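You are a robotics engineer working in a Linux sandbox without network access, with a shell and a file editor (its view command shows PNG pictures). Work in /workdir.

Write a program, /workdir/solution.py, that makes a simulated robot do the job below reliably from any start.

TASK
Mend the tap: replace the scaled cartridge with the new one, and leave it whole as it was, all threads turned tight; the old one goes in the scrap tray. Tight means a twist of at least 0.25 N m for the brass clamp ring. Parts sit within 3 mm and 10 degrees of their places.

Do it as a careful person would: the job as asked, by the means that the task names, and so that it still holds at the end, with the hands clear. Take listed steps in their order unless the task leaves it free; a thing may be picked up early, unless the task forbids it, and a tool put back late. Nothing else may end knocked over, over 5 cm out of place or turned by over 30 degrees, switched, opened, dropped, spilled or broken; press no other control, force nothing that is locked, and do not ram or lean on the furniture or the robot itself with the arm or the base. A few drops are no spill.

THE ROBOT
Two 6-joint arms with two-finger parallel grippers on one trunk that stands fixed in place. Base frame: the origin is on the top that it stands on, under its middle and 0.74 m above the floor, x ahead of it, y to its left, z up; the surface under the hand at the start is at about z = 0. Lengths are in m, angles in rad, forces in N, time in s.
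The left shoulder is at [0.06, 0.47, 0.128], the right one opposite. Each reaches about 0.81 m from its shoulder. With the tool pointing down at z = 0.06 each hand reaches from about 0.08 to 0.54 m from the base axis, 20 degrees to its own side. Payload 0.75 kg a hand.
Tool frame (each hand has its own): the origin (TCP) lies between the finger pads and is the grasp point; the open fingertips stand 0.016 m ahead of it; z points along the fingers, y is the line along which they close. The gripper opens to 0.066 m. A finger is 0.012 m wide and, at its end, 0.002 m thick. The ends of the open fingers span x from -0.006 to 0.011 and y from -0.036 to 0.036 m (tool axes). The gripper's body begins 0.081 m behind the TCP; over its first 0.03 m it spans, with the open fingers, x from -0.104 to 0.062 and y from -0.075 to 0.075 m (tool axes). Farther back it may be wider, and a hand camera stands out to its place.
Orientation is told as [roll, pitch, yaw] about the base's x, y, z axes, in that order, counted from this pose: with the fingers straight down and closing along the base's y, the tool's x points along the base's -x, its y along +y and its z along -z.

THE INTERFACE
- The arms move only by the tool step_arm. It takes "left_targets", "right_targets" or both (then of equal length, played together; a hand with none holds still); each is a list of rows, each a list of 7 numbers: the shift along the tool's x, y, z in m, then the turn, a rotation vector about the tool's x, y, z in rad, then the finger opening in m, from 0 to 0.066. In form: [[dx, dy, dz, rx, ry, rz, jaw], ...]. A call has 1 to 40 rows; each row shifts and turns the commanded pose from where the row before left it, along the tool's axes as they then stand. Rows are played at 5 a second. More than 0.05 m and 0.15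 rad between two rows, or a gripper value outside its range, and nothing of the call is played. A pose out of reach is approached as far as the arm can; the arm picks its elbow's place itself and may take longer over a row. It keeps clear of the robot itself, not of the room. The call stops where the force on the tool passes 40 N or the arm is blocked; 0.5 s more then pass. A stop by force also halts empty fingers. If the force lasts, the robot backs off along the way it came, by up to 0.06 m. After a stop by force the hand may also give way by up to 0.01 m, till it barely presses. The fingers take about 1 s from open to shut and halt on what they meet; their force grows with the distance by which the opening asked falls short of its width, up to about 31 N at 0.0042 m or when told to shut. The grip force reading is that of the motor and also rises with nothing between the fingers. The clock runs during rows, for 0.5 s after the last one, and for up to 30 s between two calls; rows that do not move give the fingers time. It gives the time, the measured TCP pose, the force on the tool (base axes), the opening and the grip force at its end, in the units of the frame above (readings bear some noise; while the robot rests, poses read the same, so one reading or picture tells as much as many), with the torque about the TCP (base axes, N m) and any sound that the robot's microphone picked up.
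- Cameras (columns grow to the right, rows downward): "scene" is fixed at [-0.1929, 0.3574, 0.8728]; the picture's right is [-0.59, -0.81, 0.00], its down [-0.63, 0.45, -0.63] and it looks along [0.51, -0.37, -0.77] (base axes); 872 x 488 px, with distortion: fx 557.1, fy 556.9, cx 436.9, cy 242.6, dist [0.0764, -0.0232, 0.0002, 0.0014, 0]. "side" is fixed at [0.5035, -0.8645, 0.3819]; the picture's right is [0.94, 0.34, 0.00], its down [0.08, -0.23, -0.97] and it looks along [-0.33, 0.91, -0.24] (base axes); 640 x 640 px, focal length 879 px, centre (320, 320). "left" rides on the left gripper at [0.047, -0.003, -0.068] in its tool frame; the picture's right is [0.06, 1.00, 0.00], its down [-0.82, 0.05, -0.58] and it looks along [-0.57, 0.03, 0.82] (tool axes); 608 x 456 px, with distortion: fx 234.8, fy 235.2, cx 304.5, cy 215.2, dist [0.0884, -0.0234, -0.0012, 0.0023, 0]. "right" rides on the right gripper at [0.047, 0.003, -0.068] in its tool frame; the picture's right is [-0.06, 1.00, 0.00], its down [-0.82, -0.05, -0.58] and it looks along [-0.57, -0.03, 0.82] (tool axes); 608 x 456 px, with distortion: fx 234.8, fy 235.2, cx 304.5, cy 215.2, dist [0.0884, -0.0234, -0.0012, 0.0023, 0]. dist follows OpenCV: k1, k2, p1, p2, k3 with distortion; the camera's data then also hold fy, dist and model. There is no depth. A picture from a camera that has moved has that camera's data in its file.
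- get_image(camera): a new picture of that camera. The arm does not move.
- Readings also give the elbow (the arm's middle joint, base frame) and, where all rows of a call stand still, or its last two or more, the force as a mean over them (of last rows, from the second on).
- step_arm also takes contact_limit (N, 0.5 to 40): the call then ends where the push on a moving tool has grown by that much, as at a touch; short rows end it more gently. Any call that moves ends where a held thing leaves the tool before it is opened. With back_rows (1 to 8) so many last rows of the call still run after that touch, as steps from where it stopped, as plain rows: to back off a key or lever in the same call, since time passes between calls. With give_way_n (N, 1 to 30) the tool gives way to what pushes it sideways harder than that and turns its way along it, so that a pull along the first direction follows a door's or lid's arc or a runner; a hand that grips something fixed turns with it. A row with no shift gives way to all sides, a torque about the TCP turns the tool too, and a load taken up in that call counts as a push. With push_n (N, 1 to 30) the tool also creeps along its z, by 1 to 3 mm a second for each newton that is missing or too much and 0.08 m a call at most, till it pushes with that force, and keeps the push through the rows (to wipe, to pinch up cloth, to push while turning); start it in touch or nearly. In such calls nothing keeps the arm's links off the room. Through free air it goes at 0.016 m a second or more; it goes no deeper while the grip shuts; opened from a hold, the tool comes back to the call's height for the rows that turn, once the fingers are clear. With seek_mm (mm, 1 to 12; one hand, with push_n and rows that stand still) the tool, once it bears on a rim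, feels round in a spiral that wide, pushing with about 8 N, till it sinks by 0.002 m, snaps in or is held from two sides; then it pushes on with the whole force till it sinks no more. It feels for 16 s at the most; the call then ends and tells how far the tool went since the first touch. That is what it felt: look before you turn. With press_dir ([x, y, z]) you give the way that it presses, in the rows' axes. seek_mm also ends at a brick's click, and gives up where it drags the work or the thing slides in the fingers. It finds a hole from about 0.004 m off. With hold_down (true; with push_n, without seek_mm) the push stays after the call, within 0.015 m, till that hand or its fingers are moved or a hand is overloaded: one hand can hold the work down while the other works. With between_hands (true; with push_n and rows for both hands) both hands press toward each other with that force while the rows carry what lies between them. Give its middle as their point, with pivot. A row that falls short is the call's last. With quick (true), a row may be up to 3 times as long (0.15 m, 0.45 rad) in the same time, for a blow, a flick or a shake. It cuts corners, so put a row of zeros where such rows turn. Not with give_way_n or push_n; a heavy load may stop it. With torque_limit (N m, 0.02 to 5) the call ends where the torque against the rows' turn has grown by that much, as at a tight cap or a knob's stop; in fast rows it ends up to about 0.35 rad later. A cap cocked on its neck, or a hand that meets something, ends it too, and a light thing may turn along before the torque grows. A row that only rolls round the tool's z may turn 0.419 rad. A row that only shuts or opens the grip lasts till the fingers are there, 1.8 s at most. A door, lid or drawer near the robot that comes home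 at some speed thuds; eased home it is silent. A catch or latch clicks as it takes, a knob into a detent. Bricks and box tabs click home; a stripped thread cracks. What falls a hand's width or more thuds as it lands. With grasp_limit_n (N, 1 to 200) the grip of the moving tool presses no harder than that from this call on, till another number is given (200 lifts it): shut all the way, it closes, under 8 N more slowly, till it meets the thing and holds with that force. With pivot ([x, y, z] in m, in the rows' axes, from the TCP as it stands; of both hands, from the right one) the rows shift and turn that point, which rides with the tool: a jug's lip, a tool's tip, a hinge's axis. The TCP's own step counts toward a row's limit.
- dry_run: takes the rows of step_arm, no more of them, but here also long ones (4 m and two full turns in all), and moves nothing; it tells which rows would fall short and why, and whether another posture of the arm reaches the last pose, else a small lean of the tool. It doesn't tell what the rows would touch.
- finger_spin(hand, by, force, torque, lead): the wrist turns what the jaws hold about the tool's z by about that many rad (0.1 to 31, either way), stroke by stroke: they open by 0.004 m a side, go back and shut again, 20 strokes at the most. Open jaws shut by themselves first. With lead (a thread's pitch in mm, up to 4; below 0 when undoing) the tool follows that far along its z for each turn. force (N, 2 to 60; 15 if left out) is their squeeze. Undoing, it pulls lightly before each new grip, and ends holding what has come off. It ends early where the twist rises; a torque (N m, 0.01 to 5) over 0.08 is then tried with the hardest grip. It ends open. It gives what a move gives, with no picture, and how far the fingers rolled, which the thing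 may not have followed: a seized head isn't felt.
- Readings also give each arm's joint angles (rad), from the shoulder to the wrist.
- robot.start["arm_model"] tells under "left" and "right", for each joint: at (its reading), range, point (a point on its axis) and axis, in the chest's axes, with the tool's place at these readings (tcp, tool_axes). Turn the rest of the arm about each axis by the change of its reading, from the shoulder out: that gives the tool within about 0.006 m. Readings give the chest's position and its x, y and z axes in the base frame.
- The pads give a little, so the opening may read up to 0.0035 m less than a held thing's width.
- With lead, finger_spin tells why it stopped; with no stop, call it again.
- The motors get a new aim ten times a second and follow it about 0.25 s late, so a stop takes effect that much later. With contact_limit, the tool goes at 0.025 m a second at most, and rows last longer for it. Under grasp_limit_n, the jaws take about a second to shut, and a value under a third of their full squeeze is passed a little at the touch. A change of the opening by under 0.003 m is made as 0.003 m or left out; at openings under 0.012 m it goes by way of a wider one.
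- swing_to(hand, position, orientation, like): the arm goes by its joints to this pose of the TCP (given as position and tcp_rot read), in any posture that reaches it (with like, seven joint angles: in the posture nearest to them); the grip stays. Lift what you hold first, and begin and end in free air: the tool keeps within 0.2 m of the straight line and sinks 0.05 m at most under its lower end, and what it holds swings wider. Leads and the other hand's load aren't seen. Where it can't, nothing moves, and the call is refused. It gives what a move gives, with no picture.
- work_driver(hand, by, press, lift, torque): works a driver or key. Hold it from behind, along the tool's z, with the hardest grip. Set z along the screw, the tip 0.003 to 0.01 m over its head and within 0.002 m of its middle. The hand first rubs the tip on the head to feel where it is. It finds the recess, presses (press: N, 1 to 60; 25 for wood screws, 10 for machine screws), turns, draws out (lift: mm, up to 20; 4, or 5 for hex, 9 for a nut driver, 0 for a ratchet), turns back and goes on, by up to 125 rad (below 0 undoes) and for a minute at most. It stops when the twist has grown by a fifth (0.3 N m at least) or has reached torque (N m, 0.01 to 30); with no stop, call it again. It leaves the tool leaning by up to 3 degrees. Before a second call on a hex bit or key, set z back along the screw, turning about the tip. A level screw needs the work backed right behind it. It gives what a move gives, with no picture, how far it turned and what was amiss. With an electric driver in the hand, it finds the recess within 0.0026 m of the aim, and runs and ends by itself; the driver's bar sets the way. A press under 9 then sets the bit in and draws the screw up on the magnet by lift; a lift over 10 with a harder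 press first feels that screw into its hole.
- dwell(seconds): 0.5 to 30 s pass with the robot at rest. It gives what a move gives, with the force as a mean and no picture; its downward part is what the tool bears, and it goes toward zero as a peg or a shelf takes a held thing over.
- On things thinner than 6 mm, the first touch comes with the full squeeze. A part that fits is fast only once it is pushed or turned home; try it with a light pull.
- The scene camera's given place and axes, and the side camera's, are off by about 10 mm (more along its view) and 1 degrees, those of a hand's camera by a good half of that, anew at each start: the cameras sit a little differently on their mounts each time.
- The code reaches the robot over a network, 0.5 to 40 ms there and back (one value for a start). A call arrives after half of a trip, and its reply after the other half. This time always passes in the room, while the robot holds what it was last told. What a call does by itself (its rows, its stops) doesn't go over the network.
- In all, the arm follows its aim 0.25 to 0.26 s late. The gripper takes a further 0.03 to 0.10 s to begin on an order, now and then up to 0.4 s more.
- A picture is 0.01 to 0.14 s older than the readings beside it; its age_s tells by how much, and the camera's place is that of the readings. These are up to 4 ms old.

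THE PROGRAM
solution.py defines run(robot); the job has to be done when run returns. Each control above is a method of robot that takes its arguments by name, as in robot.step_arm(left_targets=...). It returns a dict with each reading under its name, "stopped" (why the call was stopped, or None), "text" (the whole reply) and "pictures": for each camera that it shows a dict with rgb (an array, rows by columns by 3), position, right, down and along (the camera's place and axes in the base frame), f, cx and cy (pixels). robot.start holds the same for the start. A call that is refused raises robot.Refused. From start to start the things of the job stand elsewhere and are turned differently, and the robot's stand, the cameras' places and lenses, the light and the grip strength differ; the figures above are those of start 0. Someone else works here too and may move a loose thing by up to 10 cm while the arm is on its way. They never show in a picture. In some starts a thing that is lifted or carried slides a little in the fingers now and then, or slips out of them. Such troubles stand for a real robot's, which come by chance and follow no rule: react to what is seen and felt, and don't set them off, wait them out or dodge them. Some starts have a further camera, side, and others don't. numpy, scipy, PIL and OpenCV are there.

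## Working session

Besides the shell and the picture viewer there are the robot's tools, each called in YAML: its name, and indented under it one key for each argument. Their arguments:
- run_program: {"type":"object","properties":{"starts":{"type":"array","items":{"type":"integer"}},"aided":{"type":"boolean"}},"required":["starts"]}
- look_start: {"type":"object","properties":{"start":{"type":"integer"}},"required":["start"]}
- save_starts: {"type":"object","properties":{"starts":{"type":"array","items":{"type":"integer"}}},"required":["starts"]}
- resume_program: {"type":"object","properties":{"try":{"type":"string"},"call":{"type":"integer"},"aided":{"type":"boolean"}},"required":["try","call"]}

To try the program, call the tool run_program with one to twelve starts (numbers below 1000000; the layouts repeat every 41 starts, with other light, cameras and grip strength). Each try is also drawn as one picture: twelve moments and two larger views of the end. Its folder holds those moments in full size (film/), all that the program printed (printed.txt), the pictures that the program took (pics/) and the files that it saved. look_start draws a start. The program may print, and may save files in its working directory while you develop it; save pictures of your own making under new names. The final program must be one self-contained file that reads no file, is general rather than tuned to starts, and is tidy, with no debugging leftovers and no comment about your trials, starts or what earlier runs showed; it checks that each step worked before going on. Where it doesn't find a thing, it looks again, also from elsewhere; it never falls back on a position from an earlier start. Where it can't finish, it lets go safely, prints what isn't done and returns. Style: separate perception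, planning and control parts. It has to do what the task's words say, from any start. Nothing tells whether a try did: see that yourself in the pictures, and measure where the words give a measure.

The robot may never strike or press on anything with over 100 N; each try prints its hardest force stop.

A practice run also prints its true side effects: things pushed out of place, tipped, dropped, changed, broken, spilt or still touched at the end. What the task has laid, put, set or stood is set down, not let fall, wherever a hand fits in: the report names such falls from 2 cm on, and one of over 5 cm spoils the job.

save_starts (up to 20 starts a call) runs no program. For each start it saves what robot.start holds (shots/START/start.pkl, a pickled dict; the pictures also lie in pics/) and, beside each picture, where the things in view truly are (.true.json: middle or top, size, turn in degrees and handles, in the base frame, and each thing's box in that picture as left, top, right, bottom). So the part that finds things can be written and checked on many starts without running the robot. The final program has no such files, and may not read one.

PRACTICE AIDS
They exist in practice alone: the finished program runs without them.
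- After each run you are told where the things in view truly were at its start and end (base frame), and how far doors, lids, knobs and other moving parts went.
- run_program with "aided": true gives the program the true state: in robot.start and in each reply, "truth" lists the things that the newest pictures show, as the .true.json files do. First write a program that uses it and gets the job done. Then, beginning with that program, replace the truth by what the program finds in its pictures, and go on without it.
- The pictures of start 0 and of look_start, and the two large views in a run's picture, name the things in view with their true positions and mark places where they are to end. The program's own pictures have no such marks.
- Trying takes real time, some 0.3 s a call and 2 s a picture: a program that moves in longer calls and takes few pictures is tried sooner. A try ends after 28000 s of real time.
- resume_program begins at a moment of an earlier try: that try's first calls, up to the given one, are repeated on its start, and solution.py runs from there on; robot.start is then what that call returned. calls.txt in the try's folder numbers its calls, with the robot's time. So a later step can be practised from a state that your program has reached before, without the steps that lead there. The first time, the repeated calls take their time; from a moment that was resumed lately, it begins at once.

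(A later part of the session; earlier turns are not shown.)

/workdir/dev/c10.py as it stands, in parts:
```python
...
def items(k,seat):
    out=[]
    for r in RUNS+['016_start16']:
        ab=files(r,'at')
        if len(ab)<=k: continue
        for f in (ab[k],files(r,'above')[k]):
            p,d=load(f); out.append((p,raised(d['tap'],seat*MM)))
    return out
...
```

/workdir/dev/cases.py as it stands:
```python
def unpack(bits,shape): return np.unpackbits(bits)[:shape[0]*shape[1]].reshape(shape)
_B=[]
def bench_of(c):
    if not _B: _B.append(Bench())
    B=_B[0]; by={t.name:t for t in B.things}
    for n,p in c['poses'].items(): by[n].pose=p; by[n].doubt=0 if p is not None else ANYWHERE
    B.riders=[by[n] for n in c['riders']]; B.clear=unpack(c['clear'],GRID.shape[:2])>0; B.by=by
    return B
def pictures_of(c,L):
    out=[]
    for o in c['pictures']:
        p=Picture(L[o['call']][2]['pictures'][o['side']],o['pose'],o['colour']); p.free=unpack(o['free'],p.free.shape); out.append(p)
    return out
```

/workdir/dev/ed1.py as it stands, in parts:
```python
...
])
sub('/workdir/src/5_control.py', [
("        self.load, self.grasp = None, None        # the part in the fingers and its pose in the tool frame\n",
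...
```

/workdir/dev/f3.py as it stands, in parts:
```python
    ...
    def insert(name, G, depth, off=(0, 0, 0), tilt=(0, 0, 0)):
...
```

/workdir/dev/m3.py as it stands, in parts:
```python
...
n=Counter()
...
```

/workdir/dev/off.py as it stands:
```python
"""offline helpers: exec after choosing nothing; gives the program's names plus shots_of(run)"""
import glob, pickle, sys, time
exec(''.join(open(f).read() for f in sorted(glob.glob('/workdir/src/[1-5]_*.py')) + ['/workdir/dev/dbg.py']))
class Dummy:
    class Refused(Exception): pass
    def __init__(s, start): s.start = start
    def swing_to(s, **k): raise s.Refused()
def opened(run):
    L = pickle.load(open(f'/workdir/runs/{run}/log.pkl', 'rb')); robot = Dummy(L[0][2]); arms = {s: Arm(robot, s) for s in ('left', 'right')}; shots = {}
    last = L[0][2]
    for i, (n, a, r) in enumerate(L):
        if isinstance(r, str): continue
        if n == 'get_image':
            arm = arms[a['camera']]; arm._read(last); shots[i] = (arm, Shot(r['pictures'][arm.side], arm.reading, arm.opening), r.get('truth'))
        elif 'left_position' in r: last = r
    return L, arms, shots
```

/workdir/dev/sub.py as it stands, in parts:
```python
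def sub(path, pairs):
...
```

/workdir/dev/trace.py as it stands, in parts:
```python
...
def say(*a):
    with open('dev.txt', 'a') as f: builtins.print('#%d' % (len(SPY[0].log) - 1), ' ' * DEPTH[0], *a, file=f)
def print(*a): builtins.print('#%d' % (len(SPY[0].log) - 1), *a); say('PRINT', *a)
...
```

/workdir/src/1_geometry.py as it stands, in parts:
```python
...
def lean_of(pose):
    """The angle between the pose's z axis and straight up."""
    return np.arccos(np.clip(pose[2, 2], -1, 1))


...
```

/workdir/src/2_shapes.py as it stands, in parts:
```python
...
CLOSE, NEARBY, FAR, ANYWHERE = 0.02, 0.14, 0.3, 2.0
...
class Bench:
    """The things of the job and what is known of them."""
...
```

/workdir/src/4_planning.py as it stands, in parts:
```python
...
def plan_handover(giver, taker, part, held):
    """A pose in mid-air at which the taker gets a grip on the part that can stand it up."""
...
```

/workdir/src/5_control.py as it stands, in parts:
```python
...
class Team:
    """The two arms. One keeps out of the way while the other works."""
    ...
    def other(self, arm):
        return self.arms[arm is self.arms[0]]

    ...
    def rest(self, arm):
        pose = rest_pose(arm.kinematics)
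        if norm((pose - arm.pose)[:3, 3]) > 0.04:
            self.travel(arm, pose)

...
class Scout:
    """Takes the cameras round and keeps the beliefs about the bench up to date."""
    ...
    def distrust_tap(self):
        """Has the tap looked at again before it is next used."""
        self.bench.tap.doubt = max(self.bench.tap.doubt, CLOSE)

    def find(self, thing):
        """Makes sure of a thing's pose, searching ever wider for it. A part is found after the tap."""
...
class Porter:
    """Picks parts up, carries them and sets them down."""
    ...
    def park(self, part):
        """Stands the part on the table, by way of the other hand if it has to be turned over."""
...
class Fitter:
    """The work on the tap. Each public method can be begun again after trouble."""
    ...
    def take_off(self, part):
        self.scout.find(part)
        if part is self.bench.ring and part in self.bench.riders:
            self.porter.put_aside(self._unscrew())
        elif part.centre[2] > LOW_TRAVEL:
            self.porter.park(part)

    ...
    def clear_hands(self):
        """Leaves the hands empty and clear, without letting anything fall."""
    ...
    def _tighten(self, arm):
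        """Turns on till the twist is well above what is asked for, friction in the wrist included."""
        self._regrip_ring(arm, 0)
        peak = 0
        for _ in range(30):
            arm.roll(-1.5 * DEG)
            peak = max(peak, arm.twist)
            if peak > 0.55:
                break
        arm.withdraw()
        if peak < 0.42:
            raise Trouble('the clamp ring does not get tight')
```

```bash
cd /workdir && cat src/3_*.py | sed -n 331,600p; cat dev/m3.py dev/m1.py dev/b.sh dev/inj.py
```

```text
    miss, slopes = jacobian(misses, 2)
    angles = -np.linalg.lstsq(slopes, miss, rcond=None)[0]
    return angles, turned_taps(angles), norm(misses(angles))


def mosaic(pictures, measure, height=0.0):
    """For each cell at this height, the sum of a measure over the pictures that show it, and their count."""
    total, count, points = 0, 0, GRID + height * Z
    for picture in pictures:
        pixels = picture.project(points)
        shown = picture.shows(pixels) & (norm((points - picture.eye)[..., :2]) < 1.3 * picture.eye[2])
        total, count = total + shown * sample(np.float32(measure(picture)), pixels), count + shown
    return total, count


def smooth(picture):
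    grey = cv2.GaussianBlur(np.log(picture.colours.mean(-1) + 0.1), (0, 0), 0.8)
    return cv2.erode(np.uint8(np.hypot(cv2.Sobel(grey, -1, 1, 0), cv2.Sobel(grey, -1, 0, 1)) < 0.28), None) > 0


def like_table(picture):
    grey = np.maximum(picture.colours.mean(-1), 0.05)
    return smooth(picture) & (grey > 0.45) & (cv2.blur(norm(picture.colours / grey[..., None] - 1), (5, 5)) < 0.11)


def clear_table(pictures, things):
    """The cells that are bare table or are taken up by one of these things."""
    votes, count = mosaic(pictures, like_table)
    clear = (votes >= 1.5) & (votes >= 0.6 * count)
    for thing in things:
        points = transform(thing.pose, thing.skin)
        clear |= widened(footprint(points), 0.012 + 0.25 * points[:, 2].max()) > 0
    _, labels, stats, _ = cv2.connectedComponentsWithStats(np.uint8(depth_in(clear) > 0.015))
    return widened(labels == 1 + np.argmax(stats[1:, cv2.CC_STAT_AREA]), 0.016) > 0


def places_by_colour(pictures, thing, region, count=4):
    """Places in the region where the pictures show a patch of the thing's size and colour."""
    total, views = map(np.float32, mosaic(pictures, lambda picture: (picture.colours - 1) @ np.float32(thing.tint), thing.middle[2]))
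    inner, outer = (cv2.GaussianBlur(total, (0, 0), size) / (cv2.GaussianBlur(views, (0, 0), size) + 0.2)
                    for size in np.multiply((0.6, 1.5), thing.radius / CELL))
    patch = inner - outer
    peaks = region & (patch == widened(patch, 0.7 * thing.radius))
    return GRID[peaks][np.argsort(-patch[peaks])[:count]]


def edge_maps(picture, reach):
    """For twelve directions, how clearly an edge that faces that way passes within reach of each pixel."""
    right, down = (cv2.Sobel(picture.colours, -1, *order, scale=1 / 8) for order in ((1, 0), (0, 1)))
    tensor = dot(right, right) - dot(down, down) + 2j * dot(right, down)
    strength, facing = np.tanh(np.sqrt(np.abs(tensor)) / 0.035) * picture.free, np.angle(tensor) / 2
    near = cv2.getStructuringElement(cv2.MORPH_ELLIPSE, (2 * reach + 1, 2 * reach + 1))
    maps = np.array([cv2.dilate(np.float32(strength * np.cos(facing - angle)**12), near)
                     for angle in np.arange(12) * np.pi / 12])
    return (maps - 0.6 * maps.mean(0) - 0.12) * picture.free


def edge_scores(picture, maps, shape, pose, shifts):
    """How well the shape's outline meets edges, for each of some small shifts of its pose."""
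    outline = outline_of(shape, transform(inverse(pose), picture.eye))
    outline = outline.only(slice(None, None, len(outline.points) // 40 + 1))
    points = transform(pose, outline.points)
    across = picture.project(transform(pose, outline.points + 0.1 * MM * outline.normals)) - picture.project(points)
    facing = np.int32(np.round(np.arctan2(across[:, 1], across[:, 0]) * 12 / np.pi)) % 12
    columns, rows = np.moveaxis(np.int32(picture.project(points + shifts[:, None]) + 0.5), -1, 0)
    return maps[facing, rows.clip(0, maps.shape[1] - 1), columns.clip(0, maps.shape[2] - 1)].mean(1)


def poses_by_edges(pictures, part, cells, floor, count=16):
    """Distinct poses, resting on one of these cells, at which the part's outline meets most edges."""
    rests = [part.resting(attitude) for attitude in part.attitudes()]
    places, tiles = GRID[cells] + np.outer(floor[cells], Z), np.argwhere(cells) // 30 @ [len(GRID), 1]
    total, views = np.zeros((len(rests), len(places))), np.zeros(len(places))
    for picture in pictures:
        maps = edge_maps(picture, max(1, round(2.2 * MM * picture.focal[0] / picture.eye[2])))
        shown = picture.shows(picture.project(GRID + part.radius * Z))[cells]
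        views += shown
        for tile in np.unique(tiles[shown]):
            chosen = np.flatnonzero(shown & (tiles == tile))
            middle = places[chosen].mean(0)
            total[:, chosen] += [edge_scores(picture, maps, part.shape, frame(middle) @ rest, places[chosen] - middle)
                                 for rest in rests]
    scores, axes, poses = total / (views + 1.5), np.array(rests)[:, :3, 2], []
    while len(poses) < count and scores.max(initial=0) > 0:
        rest, place = np.unravel_index(np.argmax(scores), scores.shape)
        poses.append(frame(places[place]) @ rests[rest])
        near = norm(places - places[place]) < 10 * MM
        scores[:, near] *= 0.85 * (axes @ axes[rest] < 0.75)[:, None]
    return poses


def best_views(pictures, points, count=3):
    """The pictures that show most of these points, from closest by."""
    shares = {picture: picture.shows(picture.project(points)).mean() for picture in pictures}
    showing = [picture for picture in pictures if shares[picture] > 0.3]
    return sorted(showing, key=lambda picture: norm(picture.eye - points.mean(0)) / shares[picture]**2)[:count]


def merit(fit):
    """The fit's score with the unseen share of its outline counted as a poor match."""
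    return fit.seen * fit.score + (1 - fit.seen) * 0.15


def climb(pictures, thing, fit):
    """Fits again and again from the last fit, as long as that gets better."""
    for _ in range(5):
        again = refit(pictures, thing.shape, fit.pose, frame(transform(fit.pose, thing.heart)), *np.multiply(thing.leeway, 0.6))
        if merit(again) < merit(fit) + 0.01:
            break
        fit = again
    return fit


def fits_from(pictures, thing, guesses):
    """The few best fits that grow out of many rough guesses; one that dips into the table scores less."""
    matchers = []
    for guess in guesses:
        showing = best_views(pictures, transform(guess, thing.skin[::len(thing.skin) // 60]))
        if len(showing) > 1:
            matchers.append(Matcher(showing, thing.shape, guess, prior(frame(transform(guess, thing.heart)), *thing.leeway)))
    rough = [(matcher.pictures, matcher.fit(keep=2)) for matcher in sorted(matchers, key=Matcher.promise)[-16:]]
    rough.sort(key=lambda pair: -merit(pair[1]))
    fits = []
    while rough and len(fits) < 4:
        showing, fit = rough[0]
        rough = [pair for pair in rough if np.abs(transform(pair[1].pose - fit.pose, thing.middle + [[0, 0, 0], 0.01 * Z])).max() > 3 * MM]
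        fit = climb(showing, thing, fit)
        sunk = max(-transform(fit.pose, thing.skin)[:, 2].min() - 4 * MM, 0)
        fits.append(fit._replace(score=merit(fit) - 10 * sunk))
    return fits


def rummage(pictures, thing, region):
    """The best fit of a coloured thing anywhere in the region."""
    places, rests = places_by_colour(pictures, thing, region), map(thing.resting, thing.attitudes())
    return best_of(fits_from(pictures, thing, [frame(place) @ rest for place, rest in product(places, rests)]))


def rummage_on_table(pictures, part, region, floor):
    """The best fit of a part that has come to rest in any way anywhere in the region."""
    def grounded(fit):
        points = transform(fit.pose, part.skin)
        return fit._replace(score=fit.score - 10 * max(np.min(points[:, 2] - floor[cells_of(points)]) - 4 * MM, 0))

    votes, count = mosaic(pictures, like_table, 10 * MM)
    cells = region & (widened(votes < 0.6 * count, part.radius) > 0)
    return best_of(map(grounded, fits_from(pictures, part, poses_by_edges(pictures, part, cells, floor))))


def covered_score(pictures, bench, part, pose):
    """How well the tap's edges show where the part, in this pose, would hide them."""
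    tap = bench.tap.pose
    cover = placed(part.shape, inverse(tap) @ pose)

    def covered(shape, eye):
        outline = outline_of(shape, eye)
        return outline.only(np.any([solid.hides(outline.points, eye) for solid in cover], 0))

    return Matcher(pictures, bench.tap_shape(), tap, prior(tap, (1.5, 1.5, 1), (0.1, 0.1, 0.5)), covered).refine(np.zeros(6)).score


def rummage_on_tap(pictures, bench, part):
    """The best fit of a part that has fallen back onto the tap and may hang askew."""
    guesses = [raised(bench.seat(part), height) @ frame(part.middle) @ attitude @ frame(-part.middle)
               for height in np.arange(0, part.entry + 20 * MM, 10 * MM)
               for attitude in part.attitudes() if lean_of(attitude) < 65 * DEG]
    return best_of(fit for fit in fits_from(pictures, part, guesses)
                   if transform(fit.pose, part.middle)[2] > transform(part.seat, part.middle)[2] - 4 * MM
                   and fit.score > covered_score(pictures, bench, part, fit.pose))


def locate(pictures, bench, thing, region):
    """The best fit of a thing in a region, among the other things."""
    pictures_without = [picture.without_others(bench.things, thing) for picture in pictures]
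    if thing not in bench.parts:
        return rummage(pictures_without, thing, region)
    fits = [rummage_on_table(pictures_without, thing, region, bench.floor())]
    if region[cells_of(bench.tap.pose[:3, 3])]:
        fits.append(rummage_on_tap(pictures, bench, thing))
    return best_of(fits)


def levelled(pose, point, height=0.0):
    """The upright pose at this height that has a point of its axis where the given pose has it."""
    return upright(transform(pose, point) * [1, 1, 0] + height * Z, yaw_of(pose))


def refit_in_place(pictures, bench, thing, pose):
    """A thing that lies in this pose, though it may have shifted a little; the tap with the parts on it."""
    if thing is not bench.tap:
        return refit(pictures, thing.shape, pose, frame(transform(pose, thing.middle)), (3, 3, 1), (0.7, 0.7, 2))
    shape = bench.tap_shape()
    top = (max(solid.vertices[:, 2].max() for solid in shape) - 10 * MM) * Z
    guess = levelled(pose, top)
    return refit(pictures, shape, guess, guess @ frame(top), (2.5, 2.5, 1), (0.4, 0.4, 1.5))


def refit_offered(pictures, part):
    """A part that the other hand holds out."""
    return refit(pictures, part.shape, part.pose, frame(part.centre), (3, 3, 3), (2, 2, 2))


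def refit_held(picture, part, tool):
    """The part in the fingers, where it was gripped or else where it has slid to."""
    pivot = tool @ frame(PINCH)
    kept = refit([picture], part.shape, part.pose, pivot, (1, 1, 1), (0.5, 1, 1.5), 2 * MM)
    slid = refit([picture], part.shape, part.pose, pivot, (4, 1, 5), (1, 8, 5))
    return slid if slid.score > kept.score + 0.05 else kept


def blueness(picture, pixels):
    red, _, blue = np.moveaxis(sample(picture.colours, pixels), -1, 0)
    return np.clip(4 * (blue - red) / (blue + red + 1e-6), 0, 1)


def is_blue(pictures, part, pose):
    """Whether the part's body looks blue, which tells the two cartridges apart."""
    body = transform(pose, 0.85 * part.shape[0].vertices + 0.15 * part.middle)
    return np.mean([blueness(picture, picture.project(body)) for picture in pictures]) > 0.4


def lug_angle(pictures, part, pose):
    """The turn about its axis that brings the lug onto the blue bump in a cartridge's silhouette."""
    angles = np.arange(0, 360, 4) * DEG
    probes = np.array([[(19.5 * np.cos(a), 19.5 * np.sin(a), z) for z in range(21, 36, 2)] for a in angles]) * MM
    evidence = 0
    for picture in pictures:
        seen = refit([picture], part.shape[:2], pose, pose @ frame(part.middle), (1.5, 1.5, 1), (1, 1, 0.1), 2 * MM).pose
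        pixels = picture.project(transform(seen, probes))
        evidence += np.mean(picture.without(part.shape[:3], seen, 0).shows(pixels) * (blueness(picture, pixels) - 0.5), 1)
    return angles[np.argmax(sum(np.roll(evidence, shift) for shift in range(-2, 3)))]


def refit_part(pictures, part, guess):
    """The exact pose of a part, with the new cartridge's lug."""
    fit = refit(pictures, part.shape, guess, guess @ frame(part.middle), (4, 4, 4), (5, 5, 4), 5 * MM)
    if part.tint is BLUE:
        pose = fit.pose @ turn(lug_angle(pictures, part, fit.pose) * Z)
        fit = refit(pictures, part.shape, pose, pose @ frame(part.middle), (1, 1, 1), (1, 1, 6), 2 * MM)
    if lean_of(fit.pose) < 3 * DEG:
        return fit._replace(pose=levelled(fit.pose, part.middle, fit.pose[2, 3]))
    return fit


def study(pictures, bench, thing):
    """The exact pose of a thing that lies roughly where it is believed to, from close pictures taken round it."""
    if thing not in bench.parts:
        rough = best_of(fits_from(pictures, thing, [thing.pose]))
        return refit_in_place(pictures, bench, thing, rough.pose) if rough.score > FOUND else rough
    rough = locate(pictures, bench, thing, norm((GRID - thing.centre)[..., :2]) < 0.03 + 0.09 * thing.is_long * bench.clear)
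    if rough.score < FOUND or (thing is bench.old and is_blue(pictures, thing, rough.pose)):
        return best_of([])
    return refit_part(pictures, thing, rough.pose)
import os; os.environ['OMP_NUM_THREADS']=os.environ['OPENBLAS_NUM_THREADS']='1'
__name__='x'; exec(open('/workdir/dev/m1.py').read()); cv2.setNumThreads(1)
from multiprocessing import Pool
S={}
def load(run):
    if run not in S:
        L=pickle.load(open(f'/workdir/runs/{run}/log.pkl','rb')); st=L[0][2]; del L
        C=[c for c in pickle.load(open(f'/workdir/runs/{run}/cases.pkl','rb')) if c['thing']=='new cartridge' and c['kind']=='study']
        S[run]=st,C[0]
    return S[run]
def one(a):
    run,seed=a; st,c=load(run); B=bench_of(c); team=Team(Dummy(st),B); P=Porter(Scout(team)); r=np.random.default_rng(seed)
    part=B.parts[r.integers(5)]; relief=Relief(B,part); floor=B.floor(); k=r.integers(len(part.rests)); tap=B.tap.pose[:3,3]
    def at(p,yaw):
        T=upright(p*[1,1,0],yaw)@part.rests[k]; pts=transform(T,part.skin); f=floor[cells_of(p)]; T=raised(T,f); pts=pts+f*Z
        return T,np.all((relief.exact[cells_of(pts)]<=pts[:,2]+1.5*MM))
    while True:
        p=tap+np.r_[r.normal(size=2)*0.12,0]; yaw=r.uniform(0,7); T,ok=at(p,yaw)
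        if ok: break
    d=rotation(r.uniform(0,7)*Z)@X
    for _ in range(int(r.uniform(0,0.25)/0.002)):
        T2,ok=at(p+0.002*d,yaw)
        if not ok: break
        p,T=p+0.002*d,T2
    part.pose=T; t0=time.process_time()
    def best(sequel): return min(plan_pick(arm.kinematics,relief,part,all_grips(part),sequel(arm)).cost for arm in team.arms)
    res='none'
    for name,seq in (('stand',lambda arm:P._delivering(arm,relief,P._parking(arm,relief,part,part.rests[:1]),50*DEG)),
                     ('shift',lambda arm:P._delivering(arm,relief,P._parking(arm,relief,part,[part.resting(frame(axes=T[:3,:3]))]),80*DEG)),
                     ('any',lambda arm:lambda g,b:0)):
        cost=best(seq)
        if cost<np.inf: res=name; break
    near=sorted((np.min(KDTree(transform(t.pose,t.skin)).query(transform(T,part.skin))[0]),t.name) for t in B.things if t is not part)[0]
    return res,'%s %d %-16s rest %d at %s floor %.0f near %s %.0f unknown %.0f %s %.1f %.0fs'%(run[4:],seed,part.name,k,p[:2].round(2),1000*floor[cells_of(p)],near[1],near[0]*1000,1000*depth_in(B.clear)[cells_of(transform(T,part.skin))].min(),res,cost,time.process_time()-t0)
from collections import Counter
n=Counter()
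with Pool(2) as pool:
    for res,s in pool.imap(one,[(run,i+100*j) for j,run in enumerate(('027_start1','027_start7','027_start10','027_start11')) for i in range(int(sys.argv[1]))],5):
        n[res]+=1
        if res in('none','any'): print(s,flush=True)
print(n)
exec(open('/workdir/dev/off.py').read()); exec(open('/workdir/dev/cases.py').read())
def state(run, call=None):
    L=pickle.load(open(f'/workdir/runs/{run}/log.pkl','rb')); st=L[0][2]; del L
    C=[c for c in pickle.load(open(f'/workdir/runs/{run}/cases.pkl','rb')) if c['kind']=='study' and (call is None or c['call']<=call)]; c=C[-1]
    B=bench_of(c); part=B.by[c['thing']]; part.pose=c['pose']; team=Team(Dummy(st),B)
    return B,part,team
if __name__=='__main__':
  for run in sys.argv[1:]:
    B,part,team=state(run); relief=Relief(B,part); P=Porter(Scout(team)); print(run,part.name,fmt(part.pose))
    for arm in team.arms:
        k=arm.kinematics; ok=[g for g in all_grips(part) if g.cost+slant(part.pose@g.pose)<10 and strain(k,relief,part.pose@g.pose,g.skin)<np.inf]
        print(' ',arm.side,len(ok),'of',len(all_grips(part)))
        goals=P._parking(arm,relief,part,part.rests[:1])
        for g in sorted(ok,key=lambda g:g.cost+slant(part.pose@g.pose))[:5]:
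            print('    spare %.0f'%(g.spare*1000),'w %.0f cost %.1f slant %.1f lean %.0f standing lean %.0f'%(g.width*1000,g.cost,slant(part.pose@g.pose),np.degrees(lean_of(part.pose@g.pose@HAND_DOWN)),np.degrees(lean_of(g.pose@HAND_DOWN))),'stand %.1f'%plan_delivery(k,relief,g,goals,50*DEG).cost,'handover %.1f'%plan_handover(k,team.other(arm).kinematics,part,g).cost)
#!/bin/bash
# build the traced program; extra files are appended
cd /workdir && python dev/mk.py src/6_task.py dev/dbg.py dev/trace.py "$@"

# ---- practice drops: open the fingers on the way ----
INJ = dict(at=None, gone=0, count={}, p=0.5, rng=None, most=1)
_hold, _play0 = Arm.hold, Arm._play
def hold(s, part):
    _hold(s, part)
    if INJ['rng'] is None: INJ['rng'] = np.random.default_rng(int(SPY[0].start['pictures']['left']['rgb'].astype(np.int64).sum()))
    r = INJ['rng']; key = (part.name, G.get('step'))
    INJ['gone'] = 0; INJ['at'] = 0.015 + 0.4 * r.random()**1.5 if r.random() < INJ['p'] and INJ['count'].get(key, 0) < INJ['most'] else None; INJ['key'] = key
def play(s, poses, **o):
    if s.load and INJ['at'] is not None and not o and not any(a.load for a in G['team'].arms if a is not s):
        prev = s.command
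        for k, p in enumerate(poses[:36]):
            INJ['gone'] += norm((p - prev)[:3, 3]); prev = p
            if INJ['gone'] > INJ['at'] and k + 2 < len(poses):
                INJ['at'] = None; INJ['count'][INJ['key']] = INJ['count'].get(INJ['key'], 0) + 1
                rows = s._rows(s.command, poses[:k + 3])[:40]
                for row in rows[-3:]: row[6] = min(0.066, s.opening + 0.008)
                say('PRACTICE DROP', s.load.name)
                s._read(s.robot.step_arm(**{s.side + '_targets': rows}))
                s._command_anew(); part, s.load, s.pinched = s.load, None, None; part.fall(); s.jaw = 0
                raise Trouble(f'the {part.name} slipped out of the fingers')
    return _play0(s, poses, **o)
Arm.hold, Arm._play = hold, play
_persist = persist
def persist(step, *a):
    G['step'] = G.get('step', 0) + 1
    return _persist(step, *a)

ATTEMPTS = 5
_find = Scout.find
def find(s, thing):
    try: _find(s, thing)
    except Trouble as t:
        if 'not to be found' in str(t): raise RuntimeError(str(t))
        raise
Scout.find = find
```

```bash
cd /workdir && python - <<'E'
import re
s=open('dev/m3.py').read()
s=s.replace("__name__='x'; exec(open('/workdir/dev/m1.py').read()); cv2.setNumThreads(1)","__name__='x'; exec(open('/workdir/dev/m1.py').read()); cv2.setNumThreads(1); __name__='__main__'")
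open('dev/m3.py','w').write(s)
E
cat dev/off.py dev/cases.py; time timeout 550 python dev/m3.py 30
```

```text
"""offline helpers: exec after choosing nothing; gives the program's names plus shots_of(run)"""
import glob, pickle, sys, time
exec(''.join(open(f).read() for f in sorted(glob.glob('/workdir/src/[1-5]_*.py')) + ['/workdir/dev/dbg.py']))
class Dummy:
    class Refused(Exception): pass
    def __init__(s, start): s.start = start
    def swing_to(s, **k): raise s.Refused()
def opened(run):
    L = pickle.load(open(f'/workdir/runs/{run}/log.pkl', 'rb')); robot = Dummy(L[0][2]); arms = {s: Arm(robot, s) for s in ('left', 'right')}; shots = {}
    last = L[0][2]
    for i, (n, a, r) in enumerate(L):
        if isinstance(r, str): continue
        if n == 'get_image':
            arm = arms[a['camera']]; arm._read(last); shots[i] = (arm, Shot(r['pictures'][arm.side], arm.reading, arm.opening), r.get('truth'))
        elif 'left_position' in r: last = r
    return L, arms, shots
def unpack(bits,shape): return np.unpackbits(bits)[:shape[0]*shape[1]].reshape(shape)
_B=[]
def bench_of(c):
    if not _B: _B.append(Bench())
    B=_B[0]; by={t.name:t for t in B.things}
    for n,p in c['poses'].items(): by[n].pose=p; by[n].doubt=0 if p is not None else ANYWHERE
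    B.riders=[by[n] for n in c['riders']]; B.clear=unpack(c['clear'],GRID.shape[:2])>0; B.by=by
    return B
def pictures_of(c,L):
    out=[]
    for o in c['pictures']:
        p=Picture(L[o['call']][2]['pictures'][o['side']],o['pose'],o['colour']); p.free=unpack(o['free'],p.free.shape); out.append(p)
    return out
start7 114 new cartridge    rest 1 at [ 0.21 -0.12] floor 0 near scrap tray 4 unknown 167 none inf 2s
start7 121 scaled cartridge rest 1 at [0.11 0.01] floor 12 near tap 1 unknown 30 none inf 2s
start7 123 new cartridge    rest 1 at [0.27 0.2 ] floor 0 near dome 3 unknown 115 none inf 2s
start10 202 new cartridge    rest 0 at [0.06 0.03] floor 0 near tap 14 unknown 4 none inf 3s
start10 225 lever            rest 2 at [ 0.03 -0.35] floor 0 near scrap tray 156 unknown 4 none inf 1s
start11 309 clamp ring       rest 0 at [-0.1  -0.05] floor 0 near lever 131 unknown 4 none inf 2s
start11 312 new cartridge    rest 1 at [0.07 0.03] floor 0 near tap 23 unknown 4 none inf 2s
start11 316 new cartridge    rest 1 at [ 0.41 -0.02] floor 0 near tap 107 unknown 4 none inf 2s
start11 328 scaled cartridge rest 1 at [ 0.41 -0.03] floor 0 near tap 112 unknown 4 none inf 2s
Counter({'shift': 62, 'stand': 49, 'none': 9})
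real	1m2.879s
user	1m58.065s
sys	0m1.161s
```

```bash
cd /workdir && python - <<'E'
s=open('dev/m3.py').read()
s=s.replace("""                     ('shift',""","""                     ('hand',lambda arm:(lambda g,b:0 if plan_handover(arm.kinematics,team.other(arm).kinematics,part,g).grip else np.inf)),
                     ('shift',""")
s=s.replace("return res,'%s","return (part.name,int(k),res),'%s")
s=s.replace("if res in('none','any')","if res[2] in('none','any','shift')")
s=s.replace("print(n)","[print(k,v) for k,v in sorted(n.items())]")
open('dev/m3.py','w').write(s)
E
time timeout 570 python dev/m3.py 40
```

```text
start7 107 new cartridge    rest 1 at [0.05 0.11] floor 0 near lever 5 unknown 42 shift 4.2 4s
start7 114 new cartridge    rest 1 at [ 0.21 -0.12] floor 0 near scrap tray 4 unknown 167 none inf 3s
start7 121 scaled cartridge rest 1 at [0.11 0.01] floor 12 near tap 1 unknown 30 none inf 3s
start7 123 new cartridge    rest 1 at [0.27 0.2 ] floor 0 near dome 3 unknown 115 none inf 2s
start10 202 new cartridge    rest 0 at [0.06 0.03] floor 0 near tap 14 unknown 4 none inf 5s
start10 225 lever            rest 2 at [ 0.03 -0.35] floor 0 near scrap tray 156 unknown 4 none inf 2s
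start11 309 clamp ring       rest 0 at [-0.1  -0.05] floor 0 near lever 131 unknown 4 none inf 3s
start11 312 new cartridge    rest 1 at [0.07 0.03] floor 0 near tap 23 unknown 4 none inf 3s
start11 316 new cartridge    rest 1 at [ 0.41 -0.02] floor 0 near tap 107 unknown 4 none inf 2s
start11 328 scaled cartridge rest 1 at [ 0.41 -0.03] floor 0 near tap 112 unknown 4 none inf 2s
start11 336 scaled cartridge rest 1 at [0.06 0.06] floor 0 near tap 45 unknown 4 none inf 3s
('clamp ring', 0, 'none') 1
('clamp ring', 0, 'stand') 9
('clamp ring', 1, 'hand') 5
('clamp ring', 1, 'stand') 6
('clamp ring', 2, 'hand') 17
('dome', 0, 'stand') 4
('dome', 1, 'hand') 4
('dome', 1, 'stand') 8
('dome', 2, 'hand') 13
('lever', 0, 'stand') 8
('lever', 1, 'hand') 6
('lever', 2, 'hand') 7
('lever', 2, 'none') 1
('lever', 3, 'hand') 7
('new cartridge', 0, 'none') 1
('new cartridge', 0, 'stand') 14
('new cartridge', 1, 'hand') 7
('new cartridge', 1, 'none') 4
('new cartridge', 1, 'shift') 1
('new cartridge', 1, 'stand') 6
('scaled cartridge', 0, 'stand') 11
('scaled cartridge', 1, 'hand') 9
('scaled cartridge', 1, 'none') 3
('scaled cartridge', 1, 'stand') 8
real	2m10.151s
user	4m11.475s
sys	0m0.896s
```

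```bash
cd /workdir && cat dev/trace.py dev/dbg.py dev/mk.py dev/rec.sh dev/sheet.py dev/sub.py; ls runs | tail -20; df -h /workdir | tail -1
```

```text
# ---- development tracing ----
import pickle, time, os, builtins
class Spy:
    def __init__(s, robot, replay=None, n=0):
        s.robot = robot; s.Refused = robot.Refused; s.log = []; s.truth = {}; s.replay = []; s.start = robot.start
        if replay:
            old = pickle.load(open(replay + '/log.pkl', 'rb')); s.start = old[0][2]; s.replay = old[1:n + 1]
        s.last = {}; s.keep('start', {}, s.start)
    def keep(s, name, args, r):
        if isinstance(r, dict):
            if name == 'step_arm' or name == 'swing_to': r = {k: v for k, v in r.items() if k != 'pictures'}
            s.last.update(r)
            for t in r.get('truth') or []: s.truth[t['name']] = dict(t, at=len(s.log))
        s.log.append((name, args, r))
    def __getattr__(s, name):
        def call(**args):
            if s.replay:
                n, a, r = s.replay.pop(0); assert n == name, (n, name, len(s.log))
            else:
                try: r = getattr(s.robot, name)(**args)
                except s.Refused as e: r = str(e)
            s.keep(name, args, r)
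            if isinstance(r, str): say('REFUSED', name, r); raise s.Refused(r)
            if r.get('stopped') or 'out of reach' in r.get('text', ''): say('STOP', name, (r.get('stopped') or '')[:90], [l[:150] for l in r['text'].split('\n') if 'reach' in l])
            if r.get('heard'): say('HEARD', r['heard'])
            return r
        return call
    def save(s): pickle.dump(s.log, open('log.pkl', 'wb')); pickle.dump(CASES, open('cases.pkl', 'wb'))
CASES = []; SPY = [None]; DEPTH = [0]; G = {}; RESUME = ()
def say(*a):
    with open('dev.txt', 'a') as f: builtins.print('#%d' % (len(SPY[0].log) - 1), ' ' * DEPTH[0], *a, file=f)
def print(*a): builtins.print('#%d' % (len(SPY[0].log) - 1), *a); say('PRINT', *a)
NAMES = {'tap': 'spare basin tap', 'scrap tray': 'scrap tray', 'board': 'cartridge board', 'lever': 'chrome lever', 'dome': 'chrome dome', 'clamp ring': 'brass clamp ring', 'scaled cartridge': 'scaled cartridge', 'new cartridge': 'new cartridge'}
def tr(thing, pose=None):
    t = SPY[0].truth.get(NAMES[thing.name]); pose = thing.pose if pose is None else pose
    if not t or pose is None: return ''
    c = transform(pose, (thing.skin.min(0) + thing.skin.max(0)) / 2) if thing.name != 'tap' else transform(pose, np.array([0, -0.02, 0.055]))
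    return '| true@%d %s d=%s yaw %s tilt %s' % (t['at'], t['centre'], ((c - t['centre']) * 1000).round().astype(int), t.get('yaw'), t.get('tilt'))
def show(a):
    return a.name if isinstance(a, Thing) else a.side if isinstance(a, Arm) else '%.4g' % a if isinstance(a, (int, float)) else '.'
def wrap(cls, name, after=None, enter=True):
    f = getattr(cls, name)
    def g(s, *a, **k):
        if enter: say(name, *map(show, a), 't=%d' % SPY[0].last['time'])
        DEPTH[0] += 1
        try: r = f(s, *a, **k)
        finally: DEPTH[0] -= 1
        if after: after(s, r, *a, **k)
        return r
    setattr(cls, name, g)
for n in 'take_off scrap fit fit_ring _slide_on _leave_on_tap _unscrew _screw_down _tighten'.split(): wrap(Fitter, n)
for n in 'park put_aside set_down _hand_over'.split(): wrap(Porter, n)
for n in '_search _study'.split(): wrap(Scout, n)
_plan_pick = plan_pick
def plan_pick(k, relief, part, *a):
    t0 = time.process_time(); p = _plan_pick(k, relief, part, *a); L = lambda T: np.degrees(lean_of(T @ p.grip.pose @ HAND_DOWN))
    say(' plan', part.name, 'LR'[int(k.shoulder[1] < 0)], 'none' if p.grip is None else '%.2f w %.0f lean %d roll %d; standing lean %d' % (p.cost, p.grip.width * 1000, L(part.pose), np.degrees(k.inverse(part.pose @ p.grip.pose)[5]), L(np.eye(4))), '%.1fs' % (time.process_time() - t0))
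    return p
def rel(a):
    b = G['bench']; return 'in tap ' + fmt(inverse(b.seat(a.load)) @ a.load.pose) if a.load else 'z %.1f' % (a.pose[2, 3] * 1000)
wrap(Arm, 'press', lambda a, r, pose, force=np.zeros(3), **k: say(' press F=%g' % force[2], rel(a), 'w', a.opening, 'Fz', SPY[0].last[a.side + '_ft_force'][2]), False)
wrap(Arm, 'roll', lambda a, r, angle, *x, **k: say(' roll %.1f' % np.degrees(angle), 'at %.1f' % np.degrees(a.rolled), 'M', a.twist, rel(a), 'w', a.opening), False)
wrap(Arm, 'pinch', lambda a, r, part: say(' pinch', part.name, a.opening, 'force', SPY[0].last[a.side + '_finger_force']), False)
wrap(Scout, '_calibrate', lambda s, r, arm, *a: say('calibrated', arm.side, np.degrees(arm.offsets).round(1), len(a[1]) - 6, 'views', tr(s.bench.tap, r)), False)
_fall = Part.fall
def fall(s): say('FALL', s.name, 'from', s.centre.round(3), 'in tap', fmt(inverse(G['bench'].seat(s)) @ s.pose)); _fall(s)
Part.fall = fall
_shoot, _picture = Arm.shoot, Arm.picture
def shoot(s):
    shot = _shoot(s); shot.data['call'] = len(SPY[0].log) - 1
    return shot
def picture(s, shot):
    p = _picture(s, shot); p.origin = dict(call=shot.data['call'], side=s.side, pose=p.pose, colour=s.table_colour, tool=s.kinematics.forward(shot.reading + s.offsets), opening=shot.opening)
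    return p
Arm.shoot, Arm.picture = shoot, picture
def record(name, P, thing, args, fit):
    b = G['bench']
    CASES.append(dict(kind=name, call=len(SPY[0].log) - 1, pictures=[dict(p.origin, free=np.packbits(p.free)) for p in P], thing=thing.name, args=[np.packbits(a) if isinstance(a, np.ndarray) and a.dtype == bool else a for a in args if not isinstance(a, (Thing, Bench))],
        poses={t.name: t.pose for t in b.things}, riders=[t.name for t in b.riders], clear=np.packbits(b.clear), truth=dict(SPY[0].truth), pose=fit.pose, score=fit.score))
def snap(name, pictures, shape, pose):
    if SPY[0].replay: return
    ims = [overlay(p, [(shape, pose, (0, 0, 255))], True, 360) for p in pictures[:4]]
    if ims: cv2.imwrite('%03d_%s.jpg' % (len(SPY[0].log) - 1, name.replace(' ', '_')), np.hstack(ims))
def wrapf(name, thing_of):
    f = globals()[name]
    def g(pictures, *a, **k):
        thing = thing_of(*a); t0 = time.process_time(); fit = f(pictures, *a, **k)
        d = '' if thing.pose is None else 'moved %s yaw %.1f tilt %.1f' % (((transform(fit.pose, thing.middle) - thing.centre) * 1000).round(1), np.degrees(yaw_of(inverse(thing.pose) @ fit.pose)), np.degrees(lean_of(inverse(thing.pose) @ fit.pose)))
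        say(' ' + name, thing.name, '%.2f' % fit.score, d, 'lean %.1f yaw %.1f' % (np.degrees(lean_of(fit.pose)), np.degrees(yaw_of(fit.pose))), tr(thing, fit.pose), '%.1fs' % (time.process_time() - t0))
        P = [pictures] if isinstance(pictures, Picture) else pictures
        record(name, P, thing, a, fit)
        if not name.startswith('rummage') or thing.pose is None: snap(name + '_' + thing.name, best_views(P, transform(fit.pose, thing.skin[::9])) if len(P) > 3 else P, G['bench'].tap_shape() if thing.name == 'tap' else thing.shape, fit.pose)
        return fit
    globals()[name] = g
for n in 'refit_held refit_offered rummage rummage_on_table'.split(): wrapf(n, lambda thing, *a: thing)
for n in 'locate rummage_on_tap study refit_in_place'.split(): wrapf(n, lambda b, thing, *a: thing)
wrap(Bench, '__init__', lambda b, r: G.update(bench=b), False)
wrap(Team, '__init__', lambda b, r, *a: G.update(team=b), False)
_run = run
def run(robot):
    spy = SPY[0] = Spy(robot, *RESUME)
    try: _run(spy)
    except Exception:
        import traceback; say(traceback.format_exc()); builtins.print(traceback.format_exc()[-600:])
    finally: spy.save()
np.set_printoptions(precision=4, suppress=True, linewidth=200)
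def overlay(picture, items, zoom=None, size=480, tracer=None):
    """items: (shape, pose, colour); returns BGR image"""
    im = np.clip(picture.colours * 190, 0, 255).astype(np.uint8)[..., ::-1].copy()
    im[picture.free == 0] = im[picture.free == 0] * 0.8 + np.array([25, 0, 0])
    allp = []
    for shape, pose, col in items:
        tr = finger_outline if isinstance(shape, float) else outline_of
        o = tr(shape, transform(inverse(pose), picture.eye)); allp.append((picture.project(transform(pose, o.points)), col))
    x0 = y0 = 0; k = 1
    if zoom:
        P = allp[-1][0]; P = P[(P[:, 0] > 0) & (P[:, 0] < 608) & (P[:, 1] > 0) & (P[:, 1] < 456)] if zoom is True else np.array(zoom)
        if len(P) == 0: P = np.array([[0, 0], [607, 455]])
        c = (P.min(0) + P.max(0)) / 2; r = max(np.ptp(P, axis=0).max() / 2 + 14, 30); k = size / (2 * r); x0, y0 = c - r
        im = cv2.warpAffine(im, np.array([[k, 0, -k * x0], [0, k, -k * y0]]), (size, size), flags=cv2.INTER_CUBIC)
    for P, col in allp:
        for u in (P - [x0, y0]) * k:
            if np.abs(u).max() < 5000: cv2.circle(im, tuple(np.int32(np.round(u * 8))), 9, col, -1, cv2.LINE_AA, 3)
    return im
def fmt(T):
    return '[%s mm, lean %s, yaw %.1f]' % ((T[:3, 3] * 1000).round(1), np.degrees(np.arcsin(T[:2, 2])).round(1), np.degrees(yaw_of(T)))
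def tws(T):
    v = twist_of(T); return '%s mm %s deg' % ((v[:3] * 1000).round(1), np.degrees(v[3:]).round(2))
#!/usr/bin/env python
"""mk.py [extra files]: solution.py = src/1..5 + given files (default src/6_task.py)"""
import sys,glob
extra=sys.argv[1:] or ['/workdir/src/6_task.py']
s=''.join(open(f).read() for f in sorted(glob.glob('/workdir/src/[1-5]_*.py'))+extra)
compile(s,'solution.py','exec'); open('/workdir/solution.py','w').write(s); print(len(s.split('\n')),'lines')
#!/bin/bash
# recovery-related lines of a run: rec.sh RUN [from] [to]
awk -v a=${2:-0} -v b=${3:-99999} '{n=substr($1,2)+0} n>=a && n<=b' /workdir/runs/$1/dev.txt | grep -v "press F\|roll \|rummage\|plan \|pinch\|refit_in_place\|refit_held\|HEARD\|put_aside\|set_down\|PRACTICE" | sed 's/  */ /g; s/ [0-9.]*s$//' | cut -c1-190
import sys, glob, cv2, numpy as np
fs=[f for p in sys.argv[2:] for f in sorted(glob.glob(p))]; W=int(sys.argv[1]); rows=[[]]; w=0
for f in fs:
    im=cv2.imread(f); cv2.putText(im,f.split('/')[-2][4:]+' '+f.split('/')[-1][:-4],(3,14),0,0.45,(0,255,255),1,cv2.LINE_AA)
    if w+im.shape[1]>W and rows[-1]: rows.append([]); w=0
    rows[-1].append(im); w+=im.shape[1]
H=[np.hstack(r) for r in rows]; W=max(h.shape[1] for h in H)
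cv2.imwrite('/workdir/pics/sheet.jpg',np.vstack([np.pad(h,((0,0),(0,W-h.shape[1]),(0,0))) for h in H]),[1,90])
def sub(path, pairs):
    s=open(path).read()
    for a,b in pairs:
        if isinstance(a,tuple):
            i=s.index(a[0]); j=s.index(a[1],i) if a[1] else len(s); s=s[:i]+b+s[j:]
        else:
            assert s.count(a)==1,(s.count(a),a); s=s.replace(a,b)
    open(path,'w').write(s)
024_start0
024_start16
024_start26
024_start3
025_start0
025_start12
025_start16
025_start26
026_start1
026_start2
026_start4
026_start5
026_start7
026_start9
027_start1
027_start10
027_start11
027_start2
027_start5
027_start7
/dev/vda        252G  9.0G   73G  12% /
```

```bash
cd /workdir && python - <<'E'
import sys; sys.path.insert(0,'dev')
from sub import sub
sub('src/5_control.py',[("if peak > 0.55:","if peak > 0.62:"),("if peak < 0.42:","if peak < 0.48:")])
E
cat > dev/flip.py <<'E'

# ---- practice: lay parts down the wrong way up and stand them up again ----
def _run(robot):
    bench = Bench(); team = Team(robot, bench); scout = Scout(team); porter = Porter(scout); fitter = Fitter(porter)
    def do(name, step):
        say('=====', name)
        for i in range(3):
            try: fitter.clear_hands(); step(); return True
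            except (Trouble, robot.Refused) as t:
                print('Trouble in', name, t); scout.distrust_tap()
                if 'not to be found' in str(t): raise RuntimeError(str(t))
        return False
    def flip(part, k):
        rests = part.rests
        def lay():
            part.rests = [rests[k]] + [r for r in rests if r is not rests[k]]
            try: porter.park(part)
            finally: part.rests = rests
        do('lay %s %d' % (part.name, k), lay)
        part.doubt = CLOSE
        do('stand %s %d' % (part.name, k), lambda: porter.park(part))
        do('verify', lambda: (setattr(part, 'doubt', CLOSE), scout.find(part)))
        print('RESULT', part.name, k, 'lean %.0f' % np.degrees(lean_of(part.pose)))
    do('survey', scout.survey)
    do('lever off', lambda: fitter.take_off(bench.lever))
    flip(bench.lever, 3); flip(bench.lever, 1)
    do('dome off', lambda: fitter.take_off(bench.dome))
    flip(bench.dome, 2)
    do('ring off', lambda: fitter.take_off(bench.ring))
    flip(bench.ring, 2)
    flip(bench.new, 1)
    do('rest', lambda: [team.rest(a) for a in team.arms])
E
dev/b.sh dev/flip.py
```

```text
2277 lines
```

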